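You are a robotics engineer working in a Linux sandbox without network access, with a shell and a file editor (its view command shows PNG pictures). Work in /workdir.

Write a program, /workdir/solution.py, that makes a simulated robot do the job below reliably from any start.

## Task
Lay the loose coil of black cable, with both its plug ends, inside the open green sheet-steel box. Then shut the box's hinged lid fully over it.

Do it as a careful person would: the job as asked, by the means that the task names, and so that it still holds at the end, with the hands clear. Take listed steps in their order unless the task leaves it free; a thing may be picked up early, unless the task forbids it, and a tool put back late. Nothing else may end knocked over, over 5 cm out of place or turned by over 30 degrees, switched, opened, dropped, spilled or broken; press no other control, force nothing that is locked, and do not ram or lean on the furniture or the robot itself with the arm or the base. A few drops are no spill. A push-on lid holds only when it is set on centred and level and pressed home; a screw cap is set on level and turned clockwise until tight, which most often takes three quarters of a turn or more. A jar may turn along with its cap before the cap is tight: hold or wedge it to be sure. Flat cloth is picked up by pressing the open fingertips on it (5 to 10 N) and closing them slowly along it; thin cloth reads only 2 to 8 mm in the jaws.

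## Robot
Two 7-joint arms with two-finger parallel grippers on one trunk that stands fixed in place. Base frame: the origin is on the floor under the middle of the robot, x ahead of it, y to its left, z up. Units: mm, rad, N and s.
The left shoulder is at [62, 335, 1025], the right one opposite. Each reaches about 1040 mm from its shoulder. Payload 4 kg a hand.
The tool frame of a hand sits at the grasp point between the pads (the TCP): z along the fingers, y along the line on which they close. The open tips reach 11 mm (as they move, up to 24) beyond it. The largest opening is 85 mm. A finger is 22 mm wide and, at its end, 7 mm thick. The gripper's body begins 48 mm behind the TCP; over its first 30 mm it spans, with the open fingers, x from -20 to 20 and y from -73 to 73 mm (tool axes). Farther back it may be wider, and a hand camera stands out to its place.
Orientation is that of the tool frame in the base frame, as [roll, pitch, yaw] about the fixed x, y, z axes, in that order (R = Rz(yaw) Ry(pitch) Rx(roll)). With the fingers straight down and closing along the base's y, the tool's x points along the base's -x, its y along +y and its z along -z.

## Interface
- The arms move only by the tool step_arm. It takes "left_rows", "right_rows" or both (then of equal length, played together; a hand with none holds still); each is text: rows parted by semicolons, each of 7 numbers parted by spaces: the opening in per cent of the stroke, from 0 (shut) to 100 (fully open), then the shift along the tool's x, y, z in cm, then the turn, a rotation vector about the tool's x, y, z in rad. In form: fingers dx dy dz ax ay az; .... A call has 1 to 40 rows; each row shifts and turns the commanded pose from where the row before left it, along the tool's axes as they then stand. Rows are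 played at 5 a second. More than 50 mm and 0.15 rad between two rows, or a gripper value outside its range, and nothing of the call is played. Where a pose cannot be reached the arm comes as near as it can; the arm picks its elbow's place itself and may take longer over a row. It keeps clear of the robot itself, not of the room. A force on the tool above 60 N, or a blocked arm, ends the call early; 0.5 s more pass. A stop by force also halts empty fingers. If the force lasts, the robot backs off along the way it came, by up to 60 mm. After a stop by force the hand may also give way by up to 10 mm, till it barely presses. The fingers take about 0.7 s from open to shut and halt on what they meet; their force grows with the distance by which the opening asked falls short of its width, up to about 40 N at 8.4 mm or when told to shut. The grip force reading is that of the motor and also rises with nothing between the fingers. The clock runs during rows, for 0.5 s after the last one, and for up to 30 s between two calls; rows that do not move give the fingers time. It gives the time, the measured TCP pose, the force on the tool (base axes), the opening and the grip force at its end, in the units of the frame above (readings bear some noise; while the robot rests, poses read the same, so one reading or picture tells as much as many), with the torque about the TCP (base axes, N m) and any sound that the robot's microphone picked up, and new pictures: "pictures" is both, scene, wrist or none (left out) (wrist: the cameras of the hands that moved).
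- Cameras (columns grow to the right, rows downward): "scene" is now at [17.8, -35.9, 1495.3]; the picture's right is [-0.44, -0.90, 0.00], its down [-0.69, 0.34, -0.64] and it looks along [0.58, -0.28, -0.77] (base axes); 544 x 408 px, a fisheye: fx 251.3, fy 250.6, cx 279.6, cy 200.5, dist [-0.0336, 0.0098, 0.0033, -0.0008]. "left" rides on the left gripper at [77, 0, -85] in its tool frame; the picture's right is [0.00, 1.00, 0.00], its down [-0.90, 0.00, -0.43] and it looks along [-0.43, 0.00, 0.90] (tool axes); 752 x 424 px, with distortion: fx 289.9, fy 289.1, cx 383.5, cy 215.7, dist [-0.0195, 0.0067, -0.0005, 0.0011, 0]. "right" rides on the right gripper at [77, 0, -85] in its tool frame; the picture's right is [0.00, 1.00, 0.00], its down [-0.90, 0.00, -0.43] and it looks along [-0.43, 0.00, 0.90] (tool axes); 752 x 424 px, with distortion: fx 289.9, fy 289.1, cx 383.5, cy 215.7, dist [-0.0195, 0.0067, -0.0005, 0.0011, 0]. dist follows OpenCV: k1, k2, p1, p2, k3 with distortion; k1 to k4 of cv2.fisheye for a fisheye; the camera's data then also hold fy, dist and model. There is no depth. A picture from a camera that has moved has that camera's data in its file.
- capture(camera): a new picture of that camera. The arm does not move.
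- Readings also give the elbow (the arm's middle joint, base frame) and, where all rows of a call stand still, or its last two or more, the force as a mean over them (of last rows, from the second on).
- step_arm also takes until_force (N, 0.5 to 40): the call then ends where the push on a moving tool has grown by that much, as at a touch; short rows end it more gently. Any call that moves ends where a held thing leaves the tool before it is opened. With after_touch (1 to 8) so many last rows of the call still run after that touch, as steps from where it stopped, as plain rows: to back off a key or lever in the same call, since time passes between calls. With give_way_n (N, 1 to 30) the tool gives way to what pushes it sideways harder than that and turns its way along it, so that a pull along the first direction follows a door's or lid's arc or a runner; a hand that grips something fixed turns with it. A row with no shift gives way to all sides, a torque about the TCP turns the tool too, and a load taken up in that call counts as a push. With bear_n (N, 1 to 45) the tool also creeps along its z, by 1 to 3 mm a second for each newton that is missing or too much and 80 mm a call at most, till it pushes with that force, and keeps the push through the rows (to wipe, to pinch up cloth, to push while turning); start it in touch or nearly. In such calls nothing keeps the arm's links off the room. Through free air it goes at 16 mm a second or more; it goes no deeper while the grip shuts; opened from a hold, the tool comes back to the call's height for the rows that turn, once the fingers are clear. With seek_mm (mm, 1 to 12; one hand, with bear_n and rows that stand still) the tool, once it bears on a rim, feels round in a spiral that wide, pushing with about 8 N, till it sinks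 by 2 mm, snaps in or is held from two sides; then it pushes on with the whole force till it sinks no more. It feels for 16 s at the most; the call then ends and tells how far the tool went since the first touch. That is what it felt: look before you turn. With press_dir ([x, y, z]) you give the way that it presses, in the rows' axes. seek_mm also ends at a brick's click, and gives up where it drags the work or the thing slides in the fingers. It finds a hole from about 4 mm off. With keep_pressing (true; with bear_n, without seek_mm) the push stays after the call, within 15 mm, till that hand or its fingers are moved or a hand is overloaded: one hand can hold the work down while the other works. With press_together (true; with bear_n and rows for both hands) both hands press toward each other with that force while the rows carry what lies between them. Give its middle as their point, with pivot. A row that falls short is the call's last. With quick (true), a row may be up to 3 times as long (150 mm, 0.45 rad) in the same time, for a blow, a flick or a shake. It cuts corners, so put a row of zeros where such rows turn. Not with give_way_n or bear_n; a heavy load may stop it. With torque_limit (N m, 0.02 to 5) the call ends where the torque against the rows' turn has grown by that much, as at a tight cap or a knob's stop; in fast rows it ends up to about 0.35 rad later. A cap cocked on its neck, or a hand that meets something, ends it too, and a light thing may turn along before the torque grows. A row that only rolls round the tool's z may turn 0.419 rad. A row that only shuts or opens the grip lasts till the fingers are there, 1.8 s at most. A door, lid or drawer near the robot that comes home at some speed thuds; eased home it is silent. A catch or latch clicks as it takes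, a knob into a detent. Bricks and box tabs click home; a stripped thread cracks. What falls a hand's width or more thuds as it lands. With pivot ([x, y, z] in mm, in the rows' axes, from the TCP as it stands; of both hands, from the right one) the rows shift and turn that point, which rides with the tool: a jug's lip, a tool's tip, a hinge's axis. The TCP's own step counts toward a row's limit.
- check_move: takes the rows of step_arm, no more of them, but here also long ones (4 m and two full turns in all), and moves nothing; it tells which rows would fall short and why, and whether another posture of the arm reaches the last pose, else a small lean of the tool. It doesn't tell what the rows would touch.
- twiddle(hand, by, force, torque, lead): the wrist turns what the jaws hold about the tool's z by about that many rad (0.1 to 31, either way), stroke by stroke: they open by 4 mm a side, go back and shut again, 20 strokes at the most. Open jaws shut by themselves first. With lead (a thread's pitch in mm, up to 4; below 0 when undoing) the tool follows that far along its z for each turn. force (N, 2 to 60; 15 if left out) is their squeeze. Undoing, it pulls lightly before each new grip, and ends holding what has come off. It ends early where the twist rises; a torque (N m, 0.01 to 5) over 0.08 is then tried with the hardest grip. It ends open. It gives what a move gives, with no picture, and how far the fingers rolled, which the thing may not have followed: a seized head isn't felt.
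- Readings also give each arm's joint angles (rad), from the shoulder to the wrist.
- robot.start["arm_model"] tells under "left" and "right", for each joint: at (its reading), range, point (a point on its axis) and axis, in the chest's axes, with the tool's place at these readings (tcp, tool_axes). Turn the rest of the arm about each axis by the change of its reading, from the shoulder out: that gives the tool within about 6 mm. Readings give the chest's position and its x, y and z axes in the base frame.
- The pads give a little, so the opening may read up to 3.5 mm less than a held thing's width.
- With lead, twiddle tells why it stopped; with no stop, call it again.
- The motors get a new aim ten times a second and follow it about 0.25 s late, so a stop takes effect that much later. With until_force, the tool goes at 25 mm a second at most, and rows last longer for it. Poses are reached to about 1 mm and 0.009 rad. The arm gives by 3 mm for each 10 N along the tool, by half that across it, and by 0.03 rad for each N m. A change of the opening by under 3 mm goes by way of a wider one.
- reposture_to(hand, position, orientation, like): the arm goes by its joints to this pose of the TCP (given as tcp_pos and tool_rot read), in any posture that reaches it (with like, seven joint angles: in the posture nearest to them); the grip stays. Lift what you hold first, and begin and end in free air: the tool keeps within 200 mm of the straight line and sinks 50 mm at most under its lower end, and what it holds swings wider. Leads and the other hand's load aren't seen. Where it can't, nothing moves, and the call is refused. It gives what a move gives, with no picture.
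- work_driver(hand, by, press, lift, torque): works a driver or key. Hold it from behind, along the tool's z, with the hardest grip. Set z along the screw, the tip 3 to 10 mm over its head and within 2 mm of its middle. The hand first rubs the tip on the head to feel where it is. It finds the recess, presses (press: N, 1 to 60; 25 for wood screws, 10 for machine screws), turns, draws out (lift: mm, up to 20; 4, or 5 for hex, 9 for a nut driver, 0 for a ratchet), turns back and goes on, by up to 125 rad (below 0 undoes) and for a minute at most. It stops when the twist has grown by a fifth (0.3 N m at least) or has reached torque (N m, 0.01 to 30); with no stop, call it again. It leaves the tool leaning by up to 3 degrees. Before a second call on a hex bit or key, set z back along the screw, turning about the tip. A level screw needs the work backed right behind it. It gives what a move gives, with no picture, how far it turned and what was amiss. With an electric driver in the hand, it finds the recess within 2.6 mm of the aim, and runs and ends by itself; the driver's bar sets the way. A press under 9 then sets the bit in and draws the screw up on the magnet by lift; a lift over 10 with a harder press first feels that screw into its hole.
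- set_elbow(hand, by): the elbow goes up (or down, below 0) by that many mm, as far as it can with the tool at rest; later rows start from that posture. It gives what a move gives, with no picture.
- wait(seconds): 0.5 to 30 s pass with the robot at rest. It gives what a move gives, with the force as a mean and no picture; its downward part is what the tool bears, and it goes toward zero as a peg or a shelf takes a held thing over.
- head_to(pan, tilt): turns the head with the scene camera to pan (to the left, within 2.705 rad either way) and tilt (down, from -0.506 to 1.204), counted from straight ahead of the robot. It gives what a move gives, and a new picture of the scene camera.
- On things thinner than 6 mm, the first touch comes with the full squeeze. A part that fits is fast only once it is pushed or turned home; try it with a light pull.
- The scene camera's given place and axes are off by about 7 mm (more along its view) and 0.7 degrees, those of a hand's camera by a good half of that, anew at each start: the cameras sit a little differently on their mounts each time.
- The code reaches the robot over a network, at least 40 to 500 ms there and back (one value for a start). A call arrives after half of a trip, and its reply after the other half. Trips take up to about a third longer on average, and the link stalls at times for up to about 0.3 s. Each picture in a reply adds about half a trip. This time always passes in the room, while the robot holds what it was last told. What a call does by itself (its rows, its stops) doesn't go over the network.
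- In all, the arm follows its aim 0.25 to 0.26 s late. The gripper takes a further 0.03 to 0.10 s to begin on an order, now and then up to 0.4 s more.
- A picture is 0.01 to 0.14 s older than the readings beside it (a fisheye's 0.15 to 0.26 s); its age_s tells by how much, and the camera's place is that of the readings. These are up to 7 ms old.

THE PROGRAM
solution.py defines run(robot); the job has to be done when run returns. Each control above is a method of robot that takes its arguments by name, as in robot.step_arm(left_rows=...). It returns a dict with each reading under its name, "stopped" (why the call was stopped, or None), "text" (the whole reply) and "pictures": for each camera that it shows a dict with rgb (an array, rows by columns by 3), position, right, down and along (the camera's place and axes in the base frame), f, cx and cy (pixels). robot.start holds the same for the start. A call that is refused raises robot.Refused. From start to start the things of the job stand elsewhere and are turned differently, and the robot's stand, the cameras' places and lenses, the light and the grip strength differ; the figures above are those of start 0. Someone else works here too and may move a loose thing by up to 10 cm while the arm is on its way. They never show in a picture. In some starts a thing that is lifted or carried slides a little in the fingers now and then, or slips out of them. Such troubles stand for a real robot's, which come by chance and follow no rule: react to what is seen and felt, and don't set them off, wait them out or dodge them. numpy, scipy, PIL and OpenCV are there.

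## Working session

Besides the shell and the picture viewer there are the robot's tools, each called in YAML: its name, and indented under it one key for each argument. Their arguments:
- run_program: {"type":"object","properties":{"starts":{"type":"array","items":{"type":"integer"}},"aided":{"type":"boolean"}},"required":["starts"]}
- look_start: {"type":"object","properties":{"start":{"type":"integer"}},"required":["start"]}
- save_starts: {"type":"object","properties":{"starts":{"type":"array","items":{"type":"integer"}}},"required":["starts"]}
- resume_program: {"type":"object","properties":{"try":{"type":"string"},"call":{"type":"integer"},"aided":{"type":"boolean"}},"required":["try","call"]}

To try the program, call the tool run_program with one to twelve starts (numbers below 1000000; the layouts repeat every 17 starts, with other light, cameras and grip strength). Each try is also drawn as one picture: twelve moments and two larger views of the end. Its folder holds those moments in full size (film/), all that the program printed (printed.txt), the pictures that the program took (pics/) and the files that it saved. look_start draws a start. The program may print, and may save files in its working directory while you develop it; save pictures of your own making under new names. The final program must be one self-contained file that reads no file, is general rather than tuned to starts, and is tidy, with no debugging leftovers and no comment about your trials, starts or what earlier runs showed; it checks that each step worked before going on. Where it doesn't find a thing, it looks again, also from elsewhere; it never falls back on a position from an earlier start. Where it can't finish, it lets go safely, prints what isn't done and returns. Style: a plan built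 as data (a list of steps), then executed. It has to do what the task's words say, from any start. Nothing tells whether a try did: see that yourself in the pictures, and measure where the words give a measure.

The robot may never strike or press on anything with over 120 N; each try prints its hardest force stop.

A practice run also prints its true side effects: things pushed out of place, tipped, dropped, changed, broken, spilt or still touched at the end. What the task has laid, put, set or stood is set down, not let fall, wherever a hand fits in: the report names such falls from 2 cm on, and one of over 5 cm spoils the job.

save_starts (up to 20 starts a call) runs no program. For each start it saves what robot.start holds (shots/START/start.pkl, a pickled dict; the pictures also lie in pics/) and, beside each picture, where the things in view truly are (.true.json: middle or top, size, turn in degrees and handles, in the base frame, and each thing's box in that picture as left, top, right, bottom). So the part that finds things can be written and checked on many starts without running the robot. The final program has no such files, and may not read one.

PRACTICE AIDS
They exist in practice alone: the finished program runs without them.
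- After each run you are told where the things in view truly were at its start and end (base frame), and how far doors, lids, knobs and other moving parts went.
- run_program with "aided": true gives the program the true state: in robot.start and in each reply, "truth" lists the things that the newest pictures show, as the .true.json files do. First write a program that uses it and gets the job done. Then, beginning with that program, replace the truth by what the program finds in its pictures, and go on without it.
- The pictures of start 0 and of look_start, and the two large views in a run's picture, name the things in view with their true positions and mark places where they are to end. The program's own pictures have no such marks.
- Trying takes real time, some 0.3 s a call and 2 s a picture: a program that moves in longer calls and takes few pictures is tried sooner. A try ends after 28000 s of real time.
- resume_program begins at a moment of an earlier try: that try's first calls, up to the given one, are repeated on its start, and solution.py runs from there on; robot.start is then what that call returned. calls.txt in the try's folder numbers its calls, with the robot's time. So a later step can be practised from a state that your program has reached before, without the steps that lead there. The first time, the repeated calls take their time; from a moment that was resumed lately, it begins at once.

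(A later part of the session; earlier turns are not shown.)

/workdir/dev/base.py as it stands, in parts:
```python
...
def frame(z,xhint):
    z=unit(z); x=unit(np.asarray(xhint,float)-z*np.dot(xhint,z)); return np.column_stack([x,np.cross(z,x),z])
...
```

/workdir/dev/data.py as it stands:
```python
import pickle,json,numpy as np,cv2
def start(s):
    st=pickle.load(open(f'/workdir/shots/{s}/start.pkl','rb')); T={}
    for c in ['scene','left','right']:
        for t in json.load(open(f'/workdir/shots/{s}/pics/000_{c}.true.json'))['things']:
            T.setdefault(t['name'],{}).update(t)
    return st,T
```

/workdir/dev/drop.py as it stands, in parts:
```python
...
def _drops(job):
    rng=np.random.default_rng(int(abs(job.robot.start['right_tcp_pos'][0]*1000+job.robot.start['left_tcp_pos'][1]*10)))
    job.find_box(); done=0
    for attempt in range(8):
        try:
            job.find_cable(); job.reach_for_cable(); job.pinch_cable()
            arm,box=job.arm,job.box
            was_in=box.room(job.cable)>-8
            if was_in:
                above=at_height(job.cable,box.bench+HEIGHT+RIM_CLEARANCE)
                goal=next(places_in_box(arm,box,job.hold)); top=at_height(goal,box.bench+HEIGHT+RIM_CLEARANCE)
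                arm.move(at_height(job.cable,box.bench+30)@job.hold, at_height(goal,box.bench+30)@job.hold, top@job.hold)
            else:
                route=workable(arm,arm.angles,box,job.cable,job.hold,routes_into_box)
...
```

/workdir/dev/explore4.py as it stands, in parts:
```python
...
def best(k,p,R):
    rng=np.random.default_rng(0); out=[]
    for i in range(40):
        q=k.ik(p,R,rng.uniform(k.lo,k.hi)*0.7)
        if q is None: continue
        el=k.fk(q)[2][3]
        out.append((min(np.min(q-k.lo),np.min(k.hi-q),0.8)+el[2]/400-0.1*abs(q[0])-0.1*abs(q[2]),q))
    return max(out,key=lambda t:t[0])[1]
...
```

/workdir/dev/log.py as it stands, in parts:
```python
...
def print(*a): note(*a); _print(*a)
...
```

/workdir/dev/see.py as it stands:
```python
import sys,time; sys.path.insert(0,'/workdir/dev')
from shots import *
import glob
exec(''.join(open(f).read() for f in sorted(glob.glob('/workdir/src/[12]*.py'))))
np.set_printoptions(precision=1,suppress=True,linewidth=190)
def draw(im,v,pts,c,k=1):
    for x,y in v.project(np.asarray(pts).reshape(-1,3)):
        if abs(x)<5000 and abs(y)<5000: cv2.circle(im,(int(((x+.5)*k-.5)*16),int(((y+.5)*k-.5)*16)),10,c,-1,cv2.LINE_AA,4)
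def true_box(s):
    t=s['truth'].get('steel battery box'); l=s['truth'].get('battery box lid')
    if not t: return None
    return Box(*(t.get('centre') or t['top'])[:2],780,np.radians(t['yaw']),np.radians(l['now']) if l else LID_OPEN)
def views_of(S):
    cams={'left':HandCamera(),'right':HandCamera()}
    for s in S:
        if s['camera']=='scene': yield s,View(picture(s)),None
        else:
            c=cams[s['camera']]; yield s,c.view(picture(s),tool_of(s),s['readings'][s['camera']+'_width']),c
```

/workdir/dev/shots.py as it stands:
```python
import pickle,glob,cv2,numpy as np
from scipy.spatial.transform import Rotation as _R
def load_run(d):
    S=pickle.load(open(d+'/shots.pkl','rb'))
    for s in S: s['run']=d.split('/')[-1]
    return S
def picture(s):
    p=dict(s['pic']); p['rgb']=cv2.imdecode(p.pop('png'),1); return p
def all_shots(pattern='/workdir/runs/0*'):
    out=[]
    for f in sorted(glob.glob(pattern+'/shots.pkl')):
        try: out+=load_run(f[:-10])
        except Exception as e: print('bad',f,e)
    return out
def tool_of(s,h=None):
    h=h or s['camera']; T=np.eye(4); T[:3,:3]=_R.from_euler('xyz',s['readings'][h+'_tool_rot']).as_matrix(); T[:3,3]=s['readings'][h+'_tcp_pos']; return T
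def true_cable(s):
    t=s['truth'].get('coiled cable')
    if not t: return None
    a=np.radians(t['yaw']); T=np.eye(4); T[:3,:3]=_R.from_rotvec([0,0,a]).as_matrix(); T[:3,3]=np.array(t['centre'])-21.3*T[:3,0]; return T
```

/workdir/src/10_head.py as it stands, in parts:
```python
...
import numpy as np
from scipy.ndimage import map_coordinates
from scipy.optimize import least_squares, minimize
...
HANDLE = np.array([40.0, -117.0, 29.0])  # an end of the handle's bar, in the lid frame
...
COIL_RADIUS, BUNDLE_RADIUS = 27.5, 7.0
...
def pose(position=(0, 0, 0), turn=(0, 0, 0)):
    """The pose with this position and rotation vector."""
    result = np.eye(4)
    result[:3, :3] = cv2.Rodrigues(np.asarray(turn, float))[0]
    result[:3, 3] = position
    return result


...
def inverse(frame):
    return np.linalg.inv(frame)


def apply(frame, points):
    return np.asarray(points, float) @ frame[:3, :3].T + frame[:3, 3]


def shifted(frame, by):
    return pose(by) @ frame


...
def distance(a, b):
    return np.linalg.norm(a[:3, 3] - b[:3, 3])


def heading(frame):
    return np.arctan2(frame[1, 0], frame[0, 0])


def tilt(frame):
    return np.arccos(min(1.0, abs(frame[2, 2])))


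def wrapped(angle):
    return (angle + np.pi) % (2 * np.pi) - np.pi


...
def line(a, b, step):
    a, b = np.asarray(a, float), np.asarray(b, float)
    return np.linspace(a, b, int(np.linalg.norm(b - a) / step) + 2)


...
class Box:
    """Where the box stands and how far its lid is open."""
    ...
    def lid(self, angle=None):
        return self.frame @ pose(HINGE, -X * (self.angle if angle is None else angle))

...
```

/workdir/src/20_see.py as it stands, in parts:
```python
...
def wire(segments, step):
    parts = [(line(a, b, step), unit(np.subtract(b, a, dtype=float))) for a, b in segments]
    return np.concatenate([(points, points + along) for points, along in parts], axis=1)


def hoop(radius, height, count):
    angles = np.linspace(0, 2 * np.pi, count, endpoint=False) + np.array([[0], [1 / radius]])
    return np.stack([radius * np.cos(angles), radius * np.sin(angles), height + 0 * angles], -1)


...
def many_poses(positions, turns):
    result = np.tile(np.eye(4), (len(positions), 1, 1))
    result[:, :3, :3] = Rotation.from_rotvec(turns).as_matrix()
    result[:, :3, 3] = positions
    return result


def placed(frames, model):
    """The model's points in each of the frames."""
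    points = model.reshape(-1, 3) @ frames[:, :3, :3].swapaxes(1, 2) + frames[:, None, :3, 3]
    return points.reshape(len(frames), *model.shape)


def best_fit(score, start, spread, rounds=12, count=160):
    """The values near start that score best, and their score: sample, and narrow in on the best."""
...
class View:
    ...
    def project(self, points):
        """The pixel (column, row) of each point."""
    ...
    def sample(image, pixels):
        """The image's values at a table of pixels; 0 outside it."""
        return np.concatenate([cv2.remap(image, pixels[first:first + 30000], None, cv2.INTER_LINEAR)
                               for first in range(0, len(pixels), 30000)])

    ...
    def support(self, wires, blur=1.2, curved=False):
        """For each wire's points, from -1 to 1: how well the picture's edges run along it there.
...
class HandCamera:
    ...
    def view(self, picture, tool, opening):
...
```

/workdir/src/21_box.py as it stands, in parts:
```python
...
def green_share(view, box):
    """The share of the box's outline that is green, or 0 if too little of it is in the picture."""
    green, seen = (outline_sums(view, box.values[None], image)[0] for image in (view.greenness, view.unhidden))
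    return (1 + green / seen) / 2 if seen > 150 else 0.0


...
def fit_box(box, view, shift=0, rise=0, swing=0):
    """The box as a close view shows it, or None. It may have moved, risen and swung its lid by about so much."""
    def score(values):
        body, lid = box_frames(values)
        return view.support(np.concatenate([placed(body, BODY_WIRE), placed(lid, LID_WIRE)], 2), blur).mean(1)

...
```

```bash
cd /workdir; ls runs | tr '\n' ' '; echo; cat dev/exp1.py; cat dev/mont.py; cat /tmp/t.py; ls runs/009_start12/ runs/009_start12/pics; cat runs/009_start12/log.txt 2>/dev/null | head -5; ls runs/*/shots.pkl | wc -l
```

```text
002_start0 003_start0 004_start0 004_start1 005_start0 008_start2 008_start3 008_start4 008_start5 009_start10 009_start11 009_start12 009_start13 009_start14 009_start15 009_start16 009_start17 009_start6 009_start7 009_start8 009_start9 010_start18 010_start19 010_start20 010_start22 010_start23 010_start25 010_start27 010_start29 010_start33 010_start34 
import sys,time; sys.path.insert(0,'/workdir/dev')
from shots import *
exec(open('/workdir/src/10_head.py').read())
np.set_printoptions(precision=2,suppress=True,linewidth=170)
PAR=dict(s0=0.7,k=1.5,off=10,chroma=1.0)
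class View:
    def __init__(self, picture):
        self.place = np.array(picture["position"], float)
        self.axes = np.array([picture[key] for key in ("right", "down", "along")], float)
        self.lens = picture
        self.rgb=picture['rgb']
        c = np.log(cv2.GaussianBlur(picture["rgb"].astype(np.float32), (0, 0), PAR['s0']) + PAR['off'])
        grey=c.mean(2,keepdims=True); c=np.concatenate([grey,PAR['chroma']*cv2.GaussianBlur(c-grey,(0,0),1.0)],2)
        gx=cv2.Scharr(c,cv2.CV_32F,1,0); gy=cv2.Scharr(c,cv2.CV_32F,0,1)
        e=(gx*gx+gy*gy).sum(2)
        self.field=np.dstack([(gy*gy-gx*gx).sum(2),-2*(gx*gy).sum(2)])/(e+PAR['k']**2*np.median(e))[...,None]
        self._b={}
    def project(self, points):
        x, y, z = np.moveaxis((points - self.place.astype(points.dtype)) @ self.axes.T.astype(points.dtype), -1, 0)
        k,L = self.lens["dist"],self.lens
        k=[float(v) for v in k]
        if L["model"] == "fisheye":
            r = np.hypot(x, y) + 1e-6; t = np.arctan2(r, z); t2 = t * t
            s = t * (1 + t2 * (k[0] + t2 * (k[1] + t2 * (k[2] + t2 * k[3])))) / r
            a, b = x * s, y * s
        else:
            z = np.maximum(z, 1); x=np.clip(x/z,-2,2); y=np.clip(y/z,-2,2); r2 = x * x + y * y; s = 1 + r2 * (k[0] + r2 * (k[1] + r2 * k[4]))
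            a = x * s + 2 * k[2] * x * y + k[3] * (r2 + 2 * x * x); b = y * s + k[2] * (r2 + 2 * y * y) + 2 * k[3] * x * y
        return L["cx"] + L["f"] * a, L["cy"] + L["fy"] * b
    def support(self, points, tangents, blur):
        if blur not in self._b: self._b[blur]=cv2.GaussianBlur(self.field,(0,0),blur)
        points=np.asarray(points,np.float32); sh=points.shape[:-1]
        u,v=self.project(points); du,dv=self.project(points+np.asarray(tangents,np.float32)); du-=u; dv-=v
        n=u.size; w=sh[-1]
        uu=u.reshape(-1,w); vv=v.reshape(-1,w)
        f=np.concatenate([cv2.remap(self._b[blur],uu[i:i+30000],vv[i:i+30000],cv2.INTER_LINEAR) for i in range(0,len(uu),30000)]).reshape(*sh,2)
        return (f[...,0]*(du*du-dv*dv)+f[...,1]*2*du*dv)/(du*du+dv*dv+1e-6)
def ring(radii,n):
    a=np.linspace(0,2*np.pi,n,endpoint=False); e=np.c_[np.cos(a),np.sin(a),0*a]; t=np.c_[-np.sin(a),np.cos(a),0*a]
    return np.vstack([e*r for r in radii]),np.vstack([t]*len(radii))
if __name__=='__main__':
    S=[s for s in all_shots() if s['camera']!='scene' and true_cable(s) is not None and not 12<s['truth']['coiled cable']['tilt']<168 and s['step'] in('find_box','find_cable','reach_for_cable','check_cable')]
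    print(len(S))
    P,T=ring((25,29,33),32)
    g=np.stack(np.meshgrid(np.arange(-200,201,4),np.arange(-200,201,4)),-1).reshape(-1,2); g=np.c_[g,0*g[:,0]]
    for par in [dict(),dict(k=0.7),dict(k=3),dict(s0=0.4),dict(s0=1.1),dict(chroma=0),dict(chroma=2.5)]:
        PAR.update(dict(s0=0.7,k=1.5,off=10,chroma=1.0)); PAR.update(par); res=[]; t0=time.time()
        for s in S[::2]:
            v=View(picture(s)); C=true_cable(s); u,w=v.project(C[:3,3])
            if not(40<u<710 and 40<w<250): continue
            sc=v.support(C[:3,3]+g[:,None]+P,T,1.2).mean(1); d=np.linalg.norm(g,axis=1)
            res.append((sc[d<14].max(),sc[d>20].max(),np.linalg.norm(v.place-C[:3,3])))
        r=np.array(res); print(par,len(r),'true pct',np.percentile(r[:,0],[0,5,50]),'false',np.percentile(r[:,1],[50,95,100]),'wrong',(r[:,0]<r[:,1]).sum(),'ratio',np.percentile(r[:,0]/r[:,1],[0,5,25,50]),'%.2fs'%((time.time()-t0)/len(r)))
import sys,cv2,numpy as np
out=sys.argv[1]; n=int(sys.argv[2]); fs=sys.argv[3:]
ims=[cv2.imread(f) for f in fs]
H=max(i.shape[0] for i in ims); W=max(i.shape[1] for i in ims)
o=[]
for f,i in zip(fs,ims):
    c=np.zeros((H,W,3),np.uint8); c[:i.shape[0],:i.shape[1]]=i
    cv2.putText(c,'/'.join(f.split('/')[-3:]).replace('/pics',''),(5,15),0,0.5,(0,255,255),1); o.append(c)
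while len(o)%n: o.append(o[0]*0)
cv2.imwrite(out,np.vstack([np.hstack(o[i:i+n]) for i in range(0,len(o),n)]))
import sys,time; sys.path.insert(0,'/workdir/dev')
from data import *
exec(''.join(open(f'/workdir/src/{f}').read() for f in ['10_head.py','30_arm.py','40_plan.py']))
np.set_printoptions(precision=2,suppress=True,linewidth=170)
class O: pass
for s in range(17):
    st,T=start(s); rig=O(); rig.robot=O(); rig.robot.start=st; rig.readings=st
    arms=[Arm(rig,'right'),Arm(rig,'left')]
    t=T['steel battery box']; box=Box(*t['top'][:2],780,np.radians(t['yaw']))
    t=T['coiled cable']; cable=pose(t['centre'],Z*np.radians(t['yaw']))@pose(-21.3*X)
    t0=time.time(); p=plan_transfer(arms,box,cable); t1=time.time()
    q=p.arm.posture(p.hover); hold=inverse(cable)@pinch(cable,p.around,p.side,p.lean)
    r=workable(p.arm,q,box,cable,hold,routes_into_box)
    a,e=plan_lid(arms,box)
    print(s,p.arm.name,np.degrees(p.around),p.side,p.lean,q,'%.1fs'%(t1-t0), r and (len(r.to_box),(inverse(box.frame)@r.goal@hold)[:3,3],round(tilt(r.goal),2),round(r.to_box[0][2,3])),a.name,e,a.posture(handle_grip(box,e,box.angle,170)))
runs/009_start12/:
calls.txt
film
film.png
pics
printed.txt
shots.pkl
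solution.py

runs/009_start12/pics:
000_left.json
000_left.png
000_right.json
000_right.png
000_scene.json
000_scene.png
001_scene.json
001_scene.png
002_left.json
002_left.png
003_right.json
003_right.png
008_right.json
008_right.png
013_right.json
013_right.png
015_right.json
015_right.png
020_right.json
020_right.png
022_right.json
022_right.png
026_right.json
026_right.png
029_right.json
029_right.png
035_right.json
035_right.png
042_left.json
042_left.png
044_left.json
044_left.png
056_left.json
056_left.png
057_scene.json
057_scene.png
26
```

View /workdir/start0/pics/000_scene.png

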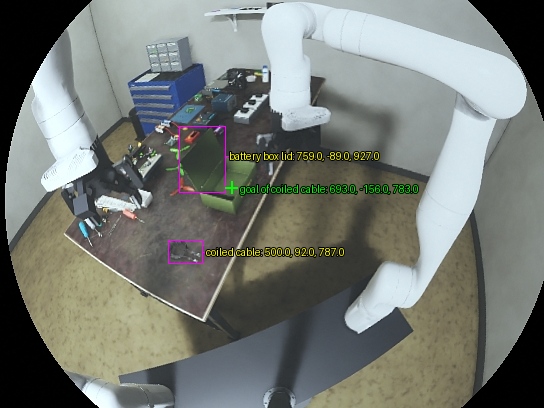

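```bash
cd /workdir; python dev/mont.py /tmp/m.png 3 runs/009_start12/pics/{002_left,008_right,013_right,015_right,020_right,022_right,026_right,029_right,035_right,042_left,044_left,056_left}.png; python - <<'E'
import cv2
i=cv2.imread('/tmp/m.png'); cv2.imwrite('/tmp/m.png',cv2.resize(i,None,fx=0.85,fy=0.85,interpolation=cv2.INTER_AREA))
E
```

```text
(no output)
```

View /tmp/m.png

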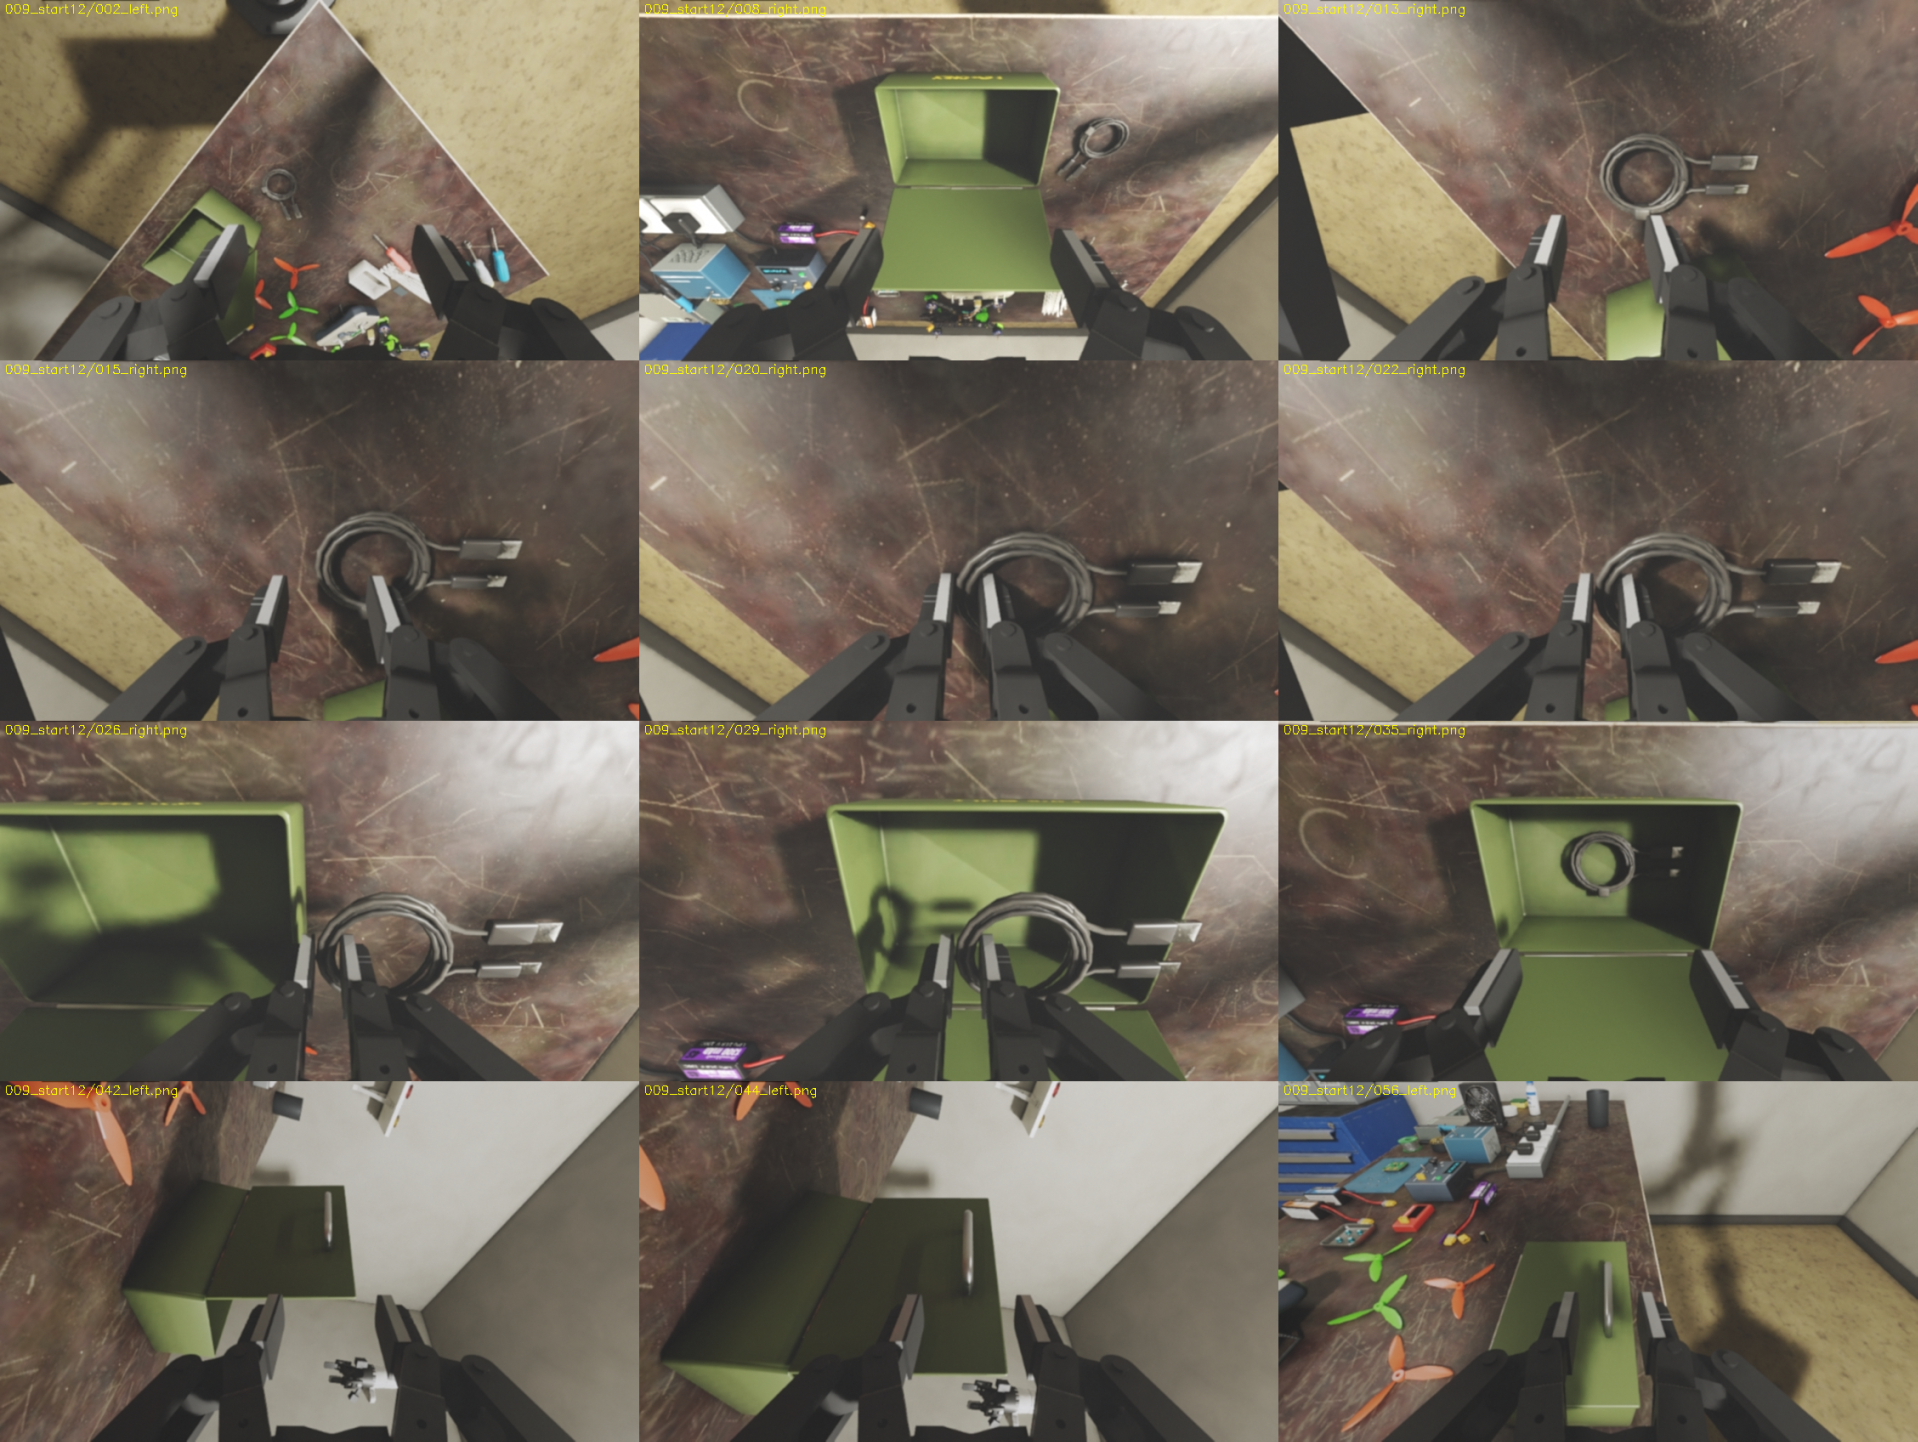

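```bash
cd /workdir; cat > dev/tbox.py <<'E'
import sys; sys.path.insert(0,'/workdir/dev')
from see import *
part=int(sys.argv[1]); rng=np.random.default_rng(part)
for d in sorted(glob.glob('/workdir/runs/0*/shots.pkl'))[part::2]:
    S=load_run(d[:-10]); first=True; out=[]
    for i,(s,v,c) in enumerate(views_of(S)):
        T=true_box(s)
        if s['camera']=='scene' or T is None: continue
        if s['step']=='find_box' and i==3:
            b=Box(*(T.values+rng.normal(size=5)*(20,20,15,0.08,0))); kw=dict(shift=25,rise=20,swing=0.03)
        elif s['step']=='check_cable': b=Box(*(T.values+rng.normal(size=5)*(2,2,0,0.01,0))); kw=dict(shift=5)
        elif s['step']=='take_handle': b=Box(*(T.values+rng.normal(size=5)*(2,2,0,0.01,0))); kw=dict(shift=4,swing=0.03)
        elif s['step']=='check_lid': b=Box(*(T.values+rng.normal(size=5)*(2,2,0,0.01,0.1))); kw=dict(shift=4,swing=0.2)
        else: continue
        t0=time.time(); f=fit_box(b,v,**kw); e=f.values-T.values
        he=apply(inverse(T.lid()),apply(f.lid(),HANDLE*(-1,1,1)))-HANDLE*(-1,1,1)
        print(s['run'],s['n'],s['step'],T.frame[:3,:3].T@e[:3],np.degrees(e[3:]),'handle',he,'fit %.2f green %.2f'%(f.fit,green_share(v,f)),'%.1fs'%(time.time()-t0))
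E
export OMP_NUM_THREADS=1 OPENBLAS_NUM_THREADS=1; python dev/tbox.py 0 > /tmp/o0 2>&1 & python dev/tbox.py 1 > /tmp/o1 2>&1; wait; cat /tmp/o0 /tmp/o1 | sort -k3,3 -s
```

```text
008_start2 51 check_cable [0.3 0.2 0. ] [-0.3  0. ] handle [ 1.  -0.1  0.4] fit 0.38 green 0.82 0.9s
008_start4 39 check_cable [0.3 1.  0. ] [0.2 0. ] handle [-0.2 -0.2  0.9] fit 0.37 green 0.85 1.0s
009_start10 40 check_cable [-1.   1.3  0. ] [-0.2  0. ] handle [-0.5 -0.4  1.4] fit 0.36 green 0.84 0.8s
009_start12 29 check_cable [ 0.8 -0.6  0. ] [-0.3  0. ] handle [ 1.5  0.1 -0.3] fit 0.38 green 0.81 1.0s
009_start16 37 check_cable [0.1 0.4 0. ] [-0.1  0. ] handle [ 0.4 -0.1  0.4] fit 0.38 green 0.84 1.0s
009_start6 26 check_cable [-1.3 -0.4  0. ] [-0.4  0. ] handle [-0.4  0.  -0.1] fit 0.40 green 0.81 1.0s
009_start8 41 check_cable [-0.  -0.2  0. ] [0. 0.] handle [-0.   0.1 -0.2] fit 0.37 green 0.86 0.9s
008_start3 26 check_cable [1.8 1.4 0. ] [-0.3  0. ] handle [ 2.4 -0.4  1.6] fit 0.35 green 0.83 0.9s
008_start5 26 check_cable [1.6 0.4 0. ] [-0.2  0. ] handle [ 2.1 -0.2  0.6] fit 0.38 green 0.83 0.9s
009_start11 110 check_cable [-1.8 -0.9  0. ] [-0.1  0. ] handle [-1.6  0.2 -0.8] fit 0.38 green 0.77 0.7s
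009_start13 43 check_cable [0.7 1.3 0. ] [0.3 0. ] handle [ 0.  -0.3  1.1] fit 0.36 green 0.78 0.8s
009_start15 45 check_cable [ 0.9 -1.1  0. ] [-0.2  0. ] handle [ 1.4  0.2 -0.9] fit 0.39 green 0.83 1.0s
009_start17 26 check_cable [0.2 0.5 0. ] [0.2 0. ] handle [-0.3 -0.1  0.4] fit 0.37 green 0.83 1.0s
009_start7 60 check_cable [-0.5  1.1  0. ] [0. 0.] handle [-0.6 -0.3  1. ] fit 0.39 green 0.79 1.0s
009_start9 29 check_cable [-1.1 -1.2  0. ] [0. 0.] handle [-1.2  0.3 -1.2] fit 0.37 green 0.79 0.9s
008_start2 67 check_lid [ 2.9 -0.3  0. ] [-1.7  0.8] handle [1.6 1.3 1.6] fit 0.24 green 0.95 0.9s
008_start4 55 check_lid [ 1.4 -1.3  0. ] [-0.7  1.3] handle [ 0.9 -0.2  2.6] fit 0.26 green 0.95 0.8s
009_start10 56 check_lid [ 2.4 -1.   0. ] [-1.   1.8] handle [1.7 0.7 3.6] fit 0.26 green 0.96 0.8s
009_start12 45 check_lid [ 4.  -1.9  0. ] [-0.9  1.2] handle [ 3.3 -0.7  2.4] fit 0.27 green 0.95 0.8s
009_start16 53 check_lid [ 2.3 -0.1  0. ] [-1.  1.] handle [1.5 1.2 2.1] fit 0.26 green 0.96 1.0s
009_start6 42 check_lid [ 2.8 -0.8  0. ] [-0.7  0.6] handle [ 2.3 -0.   1.3] fit 0.27 green 0.96 0.9s
009_start8 57 check_lid [ 4.  -0.1  0. ] [-2.4 -0.1] handle [ 2.1  1.6 -0.2] fit 0.26 green 0.95 1.0s
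008_start3 42 check_lid [0.7 1.1 0. ] [-0.1  1.2] handle [0.6 1.8 2.5] fit 0.28 green 0.96 0.8s
008_start5 42 check_lid [ 2.2 -1.6  0. ] [-0.5  0.7] handle [ 1.8 -0.9  1.5] fit 0.27 green 0.95 0.7s
009_start11 126 check_lid [ 1.1 -1.4  0. ] [-1.2  1.1] handle [ 0.2 -0.   2.2] fit 0.25 green 0.96 0.9s
009_start13 59 check_lid [ 2.3 -0.9  0. ] [-0.5  1.6] handle [1.9 0.3 3.3] fit 0.29 green 0.96 0.9s
009_start15 61 check_lid [ 2.9 -1.   0. ] [-1.5  1. ] handle [1.8 0.5 2. ] fit 0.27 green 0.96 1.0s
009_start17 42 check_lid [ 2.1 -1.7  0. ] [-0.3  1. ] handle [ 1.9 -1.   2. ] fit 0.29 green 0.94 0.8s
009_start7 76 check_lid [ 0.1 -0.8  0. ] [-0.2  0.8] handle [-0.  -0.3  1.6] fit 0.29 green 0.95 1.1s
009_start9 45 check_lid [ 3.8 -0.5  0. ] [-2.3  0.5] handle [2.  1.4 1. ] fit 0.26 green 0.95 0.9s
008_start2 7 find_box [ 1.9 -0.1 -1.5] [ 0.2 -2.2] handle [ 1.5  0.4 -4.4] fit 0.46 green 0.90 0.9s
008_start4 7 find_box [ 0.6  0.3 -1.2] [ 0.3 -1.3] handle [-0.2  0.5 -2.2] fit 0.45 green 0.91 0.9s
009_start10 8 find_box [ 0.   1.  -1.1] [-0.2 -1.2] handle [ 0.4  0.3 -1. ] fit 0.46 green 0.91 0.8s
009_start12 7 find_box [-0.1 -0.6 -1.1] [ 0.2 -2.2] handle [-0.4  0.2 -5. ] fit 0.45 green 0.91 1.0s
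009_start14 8 find_box [ 1.8  0.3 -3.6] [-0.  -0.3] handle [1.8 3.3 0.6] fit 0.43 green 0.90 0.7s
009_start16 7 find_box [ 0.4 -0.4 -1.3] [-0.1 -1.6] handle [ 0.7  0.6 -3.3] fit 0.48 green 0.91 1.0s
009_start6 7 find_box [-0.6  0.5 -0.9] [-0.3 -1.7] handle [ 0.1 -0.1 -2.5] fit 0.47 green 0.90 1.0s
009_start8 7 find_box [ 1.5 -2.1 -1.1] [ 0.4 -1.3] handle [ 0.6  1.1 -4.7] fit 0.45 green 0.92 0.9s
008_start3 7 find_box [ 2.4 -0.4 -1.9] [-0.  -0.6] handle [ 2.4  1.7 -1. ] fit 0.44 green 0.90 0.8s
008_start5 7 find_box [ 2.9  0.  -3.3] [ 0.6 -0.7] handle [ 1.7  2.9 -0.9] fit 0.46 green 0.92 0.9s
009_start11 7 find_box [-2.7  1.2 -0.5] [-0.2 -1.6] handle [-2.2 -0.6 -1.9] fit 0.47 green 0.88 0.8s
009_start13 7 find_box [ 1.9  0.7 -1.7] [ 0.6 -1.1] handle [ 0.6  1.  -1.7] fit 0.44 green 0.87 0.9s
009_start15 8 find_box [ 0.9  0.2 -2. ] [ 0.2 -0.9] handle [ 0.6  1.5 -1.2] fit 0.45 green 0.92 1.0s
009_start17 7 find_box [-0.5  0.7 -0.6] [ 0.7 -2.3] handle [-1.9 -0.5 -4.2] fit 0.45 green 0.92 0.9s
009_start7 7 find_box [ 1.4  0.9 -2.5] [ 0.3 -1.4] handle [ 0.7  1.5 -1.6] fit 0.47 green 0.90 0.9s
009_start9 8 find_box [-2.8 -2.  -3. ] [-0.  -0.8] handle [-2.7  3.  -2.8] fit 0.45 green 0.89 0.9s
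008_start2 56 take_handle [0.9 0.5 0. ] [0.  0.1] handle [ 0.8 -0.1  0.7] fit 0.43 green 0.68 0.9s
008_start2 58 take_handle [0.  1.3 0. ] [-0.2  0. ] handle [ 0.4 -0.4  1.4] fit 0.37 green 0.57 0.8s
008_start4 44 take_handle [3.2 1.6 0. ] [ 0.5 -0. ] handle [ 2.2 -0.3  1.2] fit 0.48 green 0.86 0.9s
008_start4 46 take_handle [2.8 1.3 0. ] [0.6 0.2] handle [ 1.4 -0.1  1.3] fit 0.36 green 0.84 0.8s
009_start10 45 take_handle [2.2 1.8 0. ] [ 0.4 -0.7] handle [ 1.4 -0.7  0. ] fit 0.46 green 0.84 0.7s
009_start10 47 take_handle [2.  2.2 0. ] [ 0.4 -0.8] handle [ 1.  -0.9  0.2] fit 0.40 green 0.79 0.8s
009_start12 34 take_handle [3.4 1.4 0. ] [ 0.6 -0. ] handle [ 2.  -0.3  0.9] fit 0.46 green 0.63 1.1s
009_start12 36 take_handle [2.  1.8 0. ] [ 0.2 -0.3] handle [ 1.5 -0.6  1. ] fit 0.40 green 0.54 1.0s
009_start16 42 take_handle [-0.5  1.4  0. ] [-0.   0.1] handle [-0.5 -0.3  1.6] fit 0.44 green 0.86 0.9s
009_start16 44 take_handle [-0.6  2.1  0. ] [-0.1 -0.1] handle [-0.3 -0.6  2. ] fit 0.37 green 0.82 1.2s
009_start6 31 take_handle [2.  1.1 0. ] [0.2 0.1] handle [ 1.6 -0.2  1.2] fit 0.49 green 0.81 1.0s
009_start6 33 take_handle [0.9 1.4 0. ] [0.  0.3] handle [ 0.8 -0.2  2. ] fit 0.39 green 0.75 0.9s
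009_start8 46 take_handle [ 2.4 -0.2  0. ] [ 0.2 -0.3] handle [ 2.  -0.1 -0.9] fit 0.47 green 0.91 0.8s
009_start8 48 take_handle [ 1.1 -0.1  0. ] [0.1 0.2] handle [0.8 0.1 0.2] fit 0.43 green 0.89 1.0s
008_start3 31 take_handle [-3.8  4.5  0. ] [-0.6  0.7] handle [-2.5 -0.9  6.1] fit 0.36 green 0.92 0.9s
008_start3 33 take_handle [ 3.3 -1.9  0. ] [1.1 0.8] handle [ 0.8  1.1 -1. ] fit 0.34 green 0.94 0.9s
008_start5 31 take_handle [-0.  -1.6  0. ] [-0.1  0.4] handle [ 0.2  0.6 -0.6] fit 0.46 green 0.91 0.8s
008_start5 33 take_handle [-0.2 -1.   0. ] [-0.1  0.4] handle [ 0.   0.4 -0. ] fit 0.40 green 0.89 0.8s
009_start11 115 take_handle [-1.  -1.2  0. ] [-0.   0.6] handle [-0.9  0.6  0.2] fit 0.43 green 0.84 0.7s
009_start11 117 take_handle [-0.4  1.   0. ] [-0.3  0.1] handle [ 0.2 -0.3  1.2] fit 0.42 green 0.84 0.8s
009_start13 48 take_handle [-0.5  1.   0. ] [0.1 1.3] handle [-0.6  0.4  3.6] fit 0.44 green 0.88 0.8s
009_start13 50 take_handle [-0.5  1.6  0. ] [-0.2  0.6] handle [-0.1 -0.1  2.9] fit 0.37 green 0.87 0.9s
009_start15 50 take_handle [3.3 0.2 0. ] [ 0.3 -0.4] handle [ 2.5 -0.2 -0.9] fit 0.50 green 0.94 1.0s
009_start15 52 take_handle [1.6 1.3 0. ] [ 0.1 -0.4] handle [ 1.2 -0.5  0.3] fit 0.43 green 0.91 1.1s
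009_start17 31 take_handle [1.9 1.5 0. ] [ 0.1 -0.8] handle [ 1.6 -0.7 -0.2] fit 0.44 green 0.55 1.1s
009_start17 33 take_handle [1.5 1.2 0. ] [ 0.2 -0.4] handle [ 1.  -0.5  0.1] fit 0.38 green 0.48 0.9s
009_start7 65 take_handle [ 0.9 -2.7  0. ] [-0.2  0.7] handle [ 1.3  1.  -1. ] fit 0.49 green 0.91 0.8s
009_start7 67 take_handle [-0.3 -0.8  0. ] [-0.4  0.6] handle [0.5 0.4 0.6] fit 0.43 green 0.88 0.9s
009_start9 34 take_handle [ 1.5 -0.9  0. ] [0.3 0.6] handle [0.7 0.6 0.1] fit 0.46 green 0.89 1.0s
009_start9 36 take_handle [ 0.  -0.3  0. ] [0.2 0.6] handle [-0.3  0.4  0.9] fit 0.40 green 0.82 1.0s
```

```bash
cd /workdir; cat > /tmp/rect.py <<'E'
import sys; sys.path.insert(0,'/workdir/dev')
from see import *
ims=[]
for d in sorted(glob.glob('/workdir/runs/00[89]*/shots.pkl'))[:9]:
    S=load_run(d[:-10]); n=0
    for s,v,c in views_of(S):
        C=true_cable(s)
        if s['camera']=='scene' or C is None or s['step']!='pinch_cable' or n: continue
        if np.linalg.norm(C[:2,3]-tool_of(s)[:2,3])>35: continue
        n=1; k=4
        gx,gy=np.meshgrid(np.arange(-45,100,1/k),np.arange(45,-45,-1/k))
        P=apply(C,np.dstack([gx,gy,0*gx+1]))
        im=cv2.remap(picture(s)['rgb'][...,::-1].copy(),v.project(P),None,cv2.INTER_CUBIC)
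        im=np.clip((im/255.)**0.7*290,0,255).astype(np.uint8)
        for x in range(-40,100,10): cv2.line(im,((x+45)*k,0),((x+45)*k,8),(0,255,255))
        for y in range(-40,41,10): cv2.line(im,(im.shape[1]-8,(45-y)*k),(im.shape[1],(45-y)*k),(0,255,255))
        cv2.circle(im,(45*k,45*k),2,(0,255,255))
        for r in (23,34): cv2.circle(im,(45*k,45*k),r*k,(0,255,0),1)
        cv2.putText(im,'%s tilt %s'%(s['run'],s['truth']['coiled cable']['tilt']),(5,25),0,0.5,(0,255,255))
        ims.append(im)
while len(ims)%3: ims.append(ims[0]*0)
cv2.imwrite('/tmp/m.png',np.vstack([np.hstack(ims[i:i+3]) for i in range(0,len(ims),3)]))
E
python /tmp/rect.py
```

```text
(no output)
```

View /tmp/m.png

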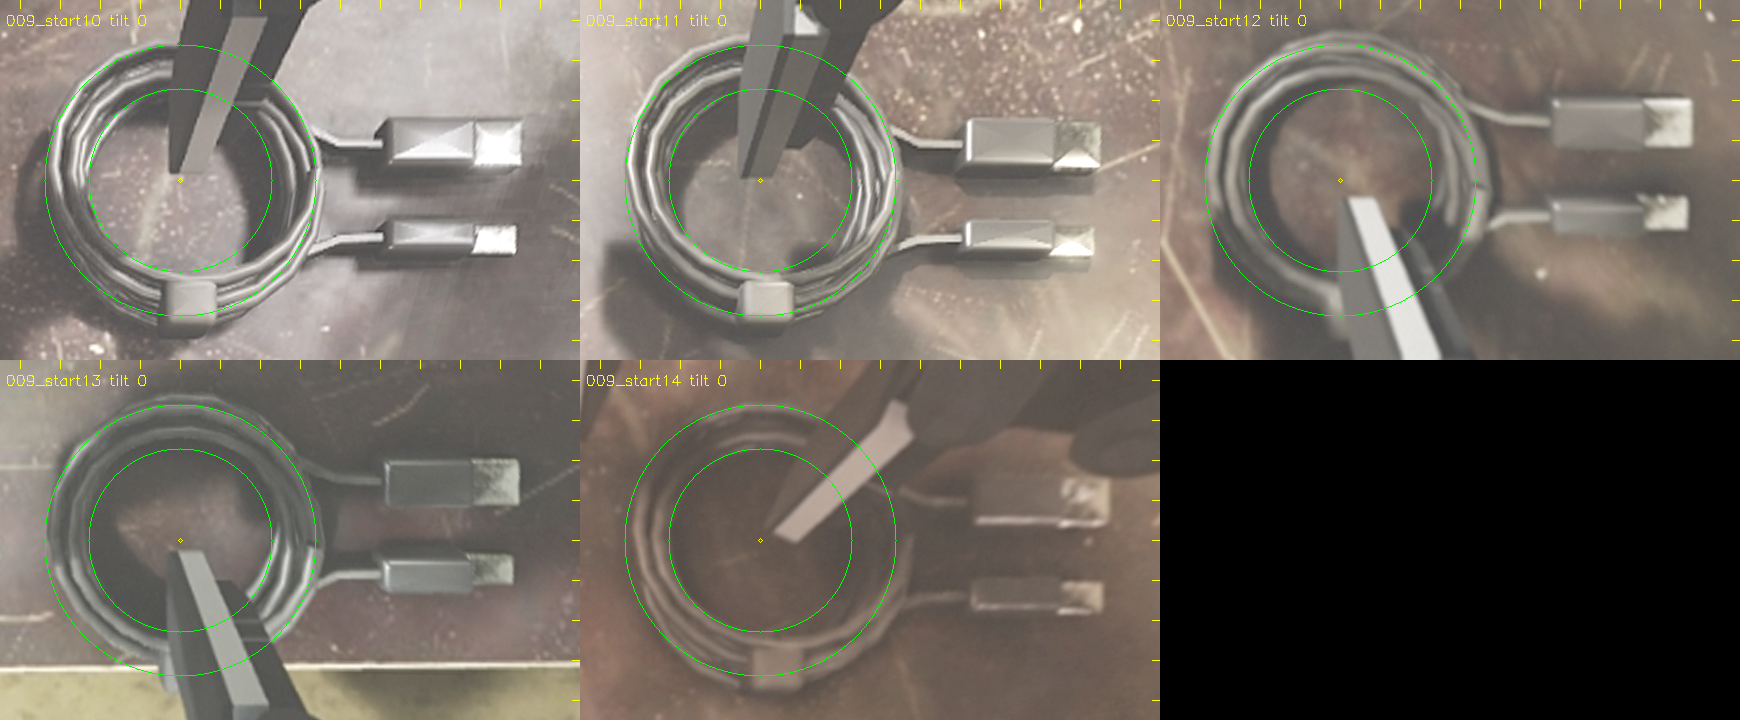

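```bash
cd /workdir; cat > src/22_cable.py <<'E'
# ---------------------------------------------------------------- finding the cable

COIL_WIRE = np.hstack([hoop(radius, 0, 32) for radius in (25, 29, 33)])
PLUG_WIRE = wire([((36, y, -3), (50, y, -3)) for y in (-12, 12)]
                 + [((50, y, -2), (83, y, -2)) for y in (-16, -8, 6, 18)]
                 + [((x, low, -2), (x, high, -2)) for x in (50, 72, 83) for low, high in ((-14, -10), (8, 16))], 3)
SPINS = np.array([pose(turn=Z * spin) @ pose(turn=X * flip)
                  for spin, flip in product(np.radians(np.arange(0, 360, 4)), (0, np.pi))])
LEANS = [np.tan(0) * X] + [lean * (np.cos(bearing) * X + np.sin(bearing) * Y)
                           for lean, count in ((0.45, 7), (0.75, 12), (1.05, 18), (1.3, 20), (1.55, 20))
                           for bearing in np.linspace(0, 2 * np.pi, count, endpoint=False)]


def cable_support(views, frames, blur):
    """How well the views show the coil, and the plugs, for each of these poses of the cable."""
    return np.mean([[view.support(placed(frames, COIL_WIRE), blur, curved=True).mean(1),
                     view.support(placed(frames, PLUG_WIRE), blur).mean(1)] for view in views], axis=0)


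def fit_cable(views, start, spread):
    """The cable's pose near start that fits best; spread is how far it may shift and turn, by base axes."""
    def frames(values):
        return many_poses(values[:, :3] + start[:3, 3], values[:, 3:]) @ shifted(start, -start[:3, 3])

    values = np.zeros(6)
    for blur, share in ((2.0, 1), (1.0, 0.4)):
        values, _ = best_fit(lambda values: cable_support(views, frames(values), blur).sum(0),
                             values, np.multiply(spread, share), rounds=8)
    return frames(values[None])[0]


def likely_coils(view, middle, reach, floor, leans, count):
    """The poses of a coil that rests on the floor, within reach of middle, which the view supports best."""
    steps = np.arange(-reach, reach, 4.0)
    grid = (np.reshape(steps, (-1, 1, 1)) * X + np.reshape(steps, (-1, 1)) * Y) + middle * (1, 1, 0)
    found = []
    for lean in leans:
        spots = grid + Z * (floor + BUNDLE_RADIUS + COIL_RADIUS * np.sin(np.linalg.norm(lean)))
        seen = view.sample(view.unhidden, view.project(spots)) > 0
        scores, coil = np.zeros(seen.shape), apply(pose(turn=lean), COIL_WIRE)
        scores[seen] = np.concatenate([view.support(part[:, None, None] + coil, curved=True).mean(1)
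                                       for part in np.array_split(spots[seen], 1 + seen.sum() // 4000)])
        peaks = (scores == maximum_filter(scores, 7)) & (scores > 0.05)
        found += [(score, spot, lean) for score, spot in zip(scores[peaks], spots[peaks])]
    return [pose(spot, lean) for _, spot, lean in sorted(found, key=lambda entry: -entry[0])[:count]]


def with_plugs(views, coils):
    """The best pose of the whole cable on any of these coils, and its score."""
    frames = (np.array(coils)[:, None] @ SPINS).reshape(-1, 4, 4)
    scores = cable_support(views, frames, 1.5).sum(0)
    return scores.max(), frames[scores.argmax()]
E
sed -i 's/from scipy.ndimage import map_coordinates/from scipy.ndimage import maximum_filter/; /least_squares/d' src/10_head.py
cat > dev/tcab.py <<'E'
import sys; sys.path.insert(0,'/workdir/dev')
from see import *
part=int(sys.argv[1])
for d in sorted(glob.glob('/workdir/runs/0*/shots.pkl'))[part::2]:
    S=load_run(d[:-10])
    for i,(s,v,c) in enumerate(views_of(S)):
        C=true_cable(s)
        if s['camera']=='scene' or C is None or s['hold'] is not None or s['step'] in('take_handle','check_lid'): continue
        t0=time.time(); tl=s['truth']['coiled cable']['tilt']; flat=not 12<tl<168
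        floor=C[2,3]-7 if flat else 780
        coils=likely_coils(v,v.place+ v.axes[2]*150,min(400,1.3*(v.place[2]-780)),floor,LEANS[:1],8)
        if not coils: print(s['run'],s['n'],s['step'],'none'); continue
        rs=sorted([with_plugs([v],[k]) for k in coils],key=lambda e:-e[0])
        F=fit_cable([v],rs[0][1],(3,3,0,0,0,0.06)); sc=cable_support([v],F[None],1.2)[:,0]
        G=fit_cable([v],F,(5,5,15,0.25,0.25,0.06)); sg=cable_support([v],G[None],1.2)[:,0]
        far=[r for r in rs if distance(r[1],F)>25]
        sf=cable_support([v],fit_cable([v],far[0][1],(3,3,0,0,0,0.06))[None],1.2)[:,0] if far else (0,0)
        print(s['run'],s['n'],s['step'],'tilt',tl,'d',round(np.linalg.norm(v.place-C[:3,3])),'err',apply(inverse(C),F[:3,3])[:2],'%.1f'%np.degrees(wrapped(heading(F)-heading(C))),'up' if F[2,2]>0 else 'DN','sc %.2f %.2f'%tuple(sc),'free %.2f %.2f t%.0f dz%.0f'%(*sg,np.degrees(tilt(G)),G[2,3]-F[2,3]),'false %.2f %.2f'%tuple(sf),'%.1fs'%(time.time()-t0))
E
export OMP_NUM_THREADS=1 OPENBLAS_NUM_THREADS=1; python dev/tcab.py 0 > /tmp/o0 2>&1 & python dev/tcab.py 1 > /tmp/o1 2>&1; wait; cat /tmp/o0 /tmp/o1 | wc -l; head -50 /tmp/o0
```

```text
Still running in the background as job /tmp/bash_jobs.1000/675334f05397 (pid 3174).
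```

```bash
cat /tmp/o0 /tmp/o1 | wc -l; ps aux | grep tcab | head; free -m
```

```text
297
agent     3306  0.0  0.0   4320  2636 ?        S    20:28   0:00 grep tcab
               total        used        free      shared  buff/cache   available
Mem:            3987         685        3095          13         426        3301
Swap:              0           0           0
```

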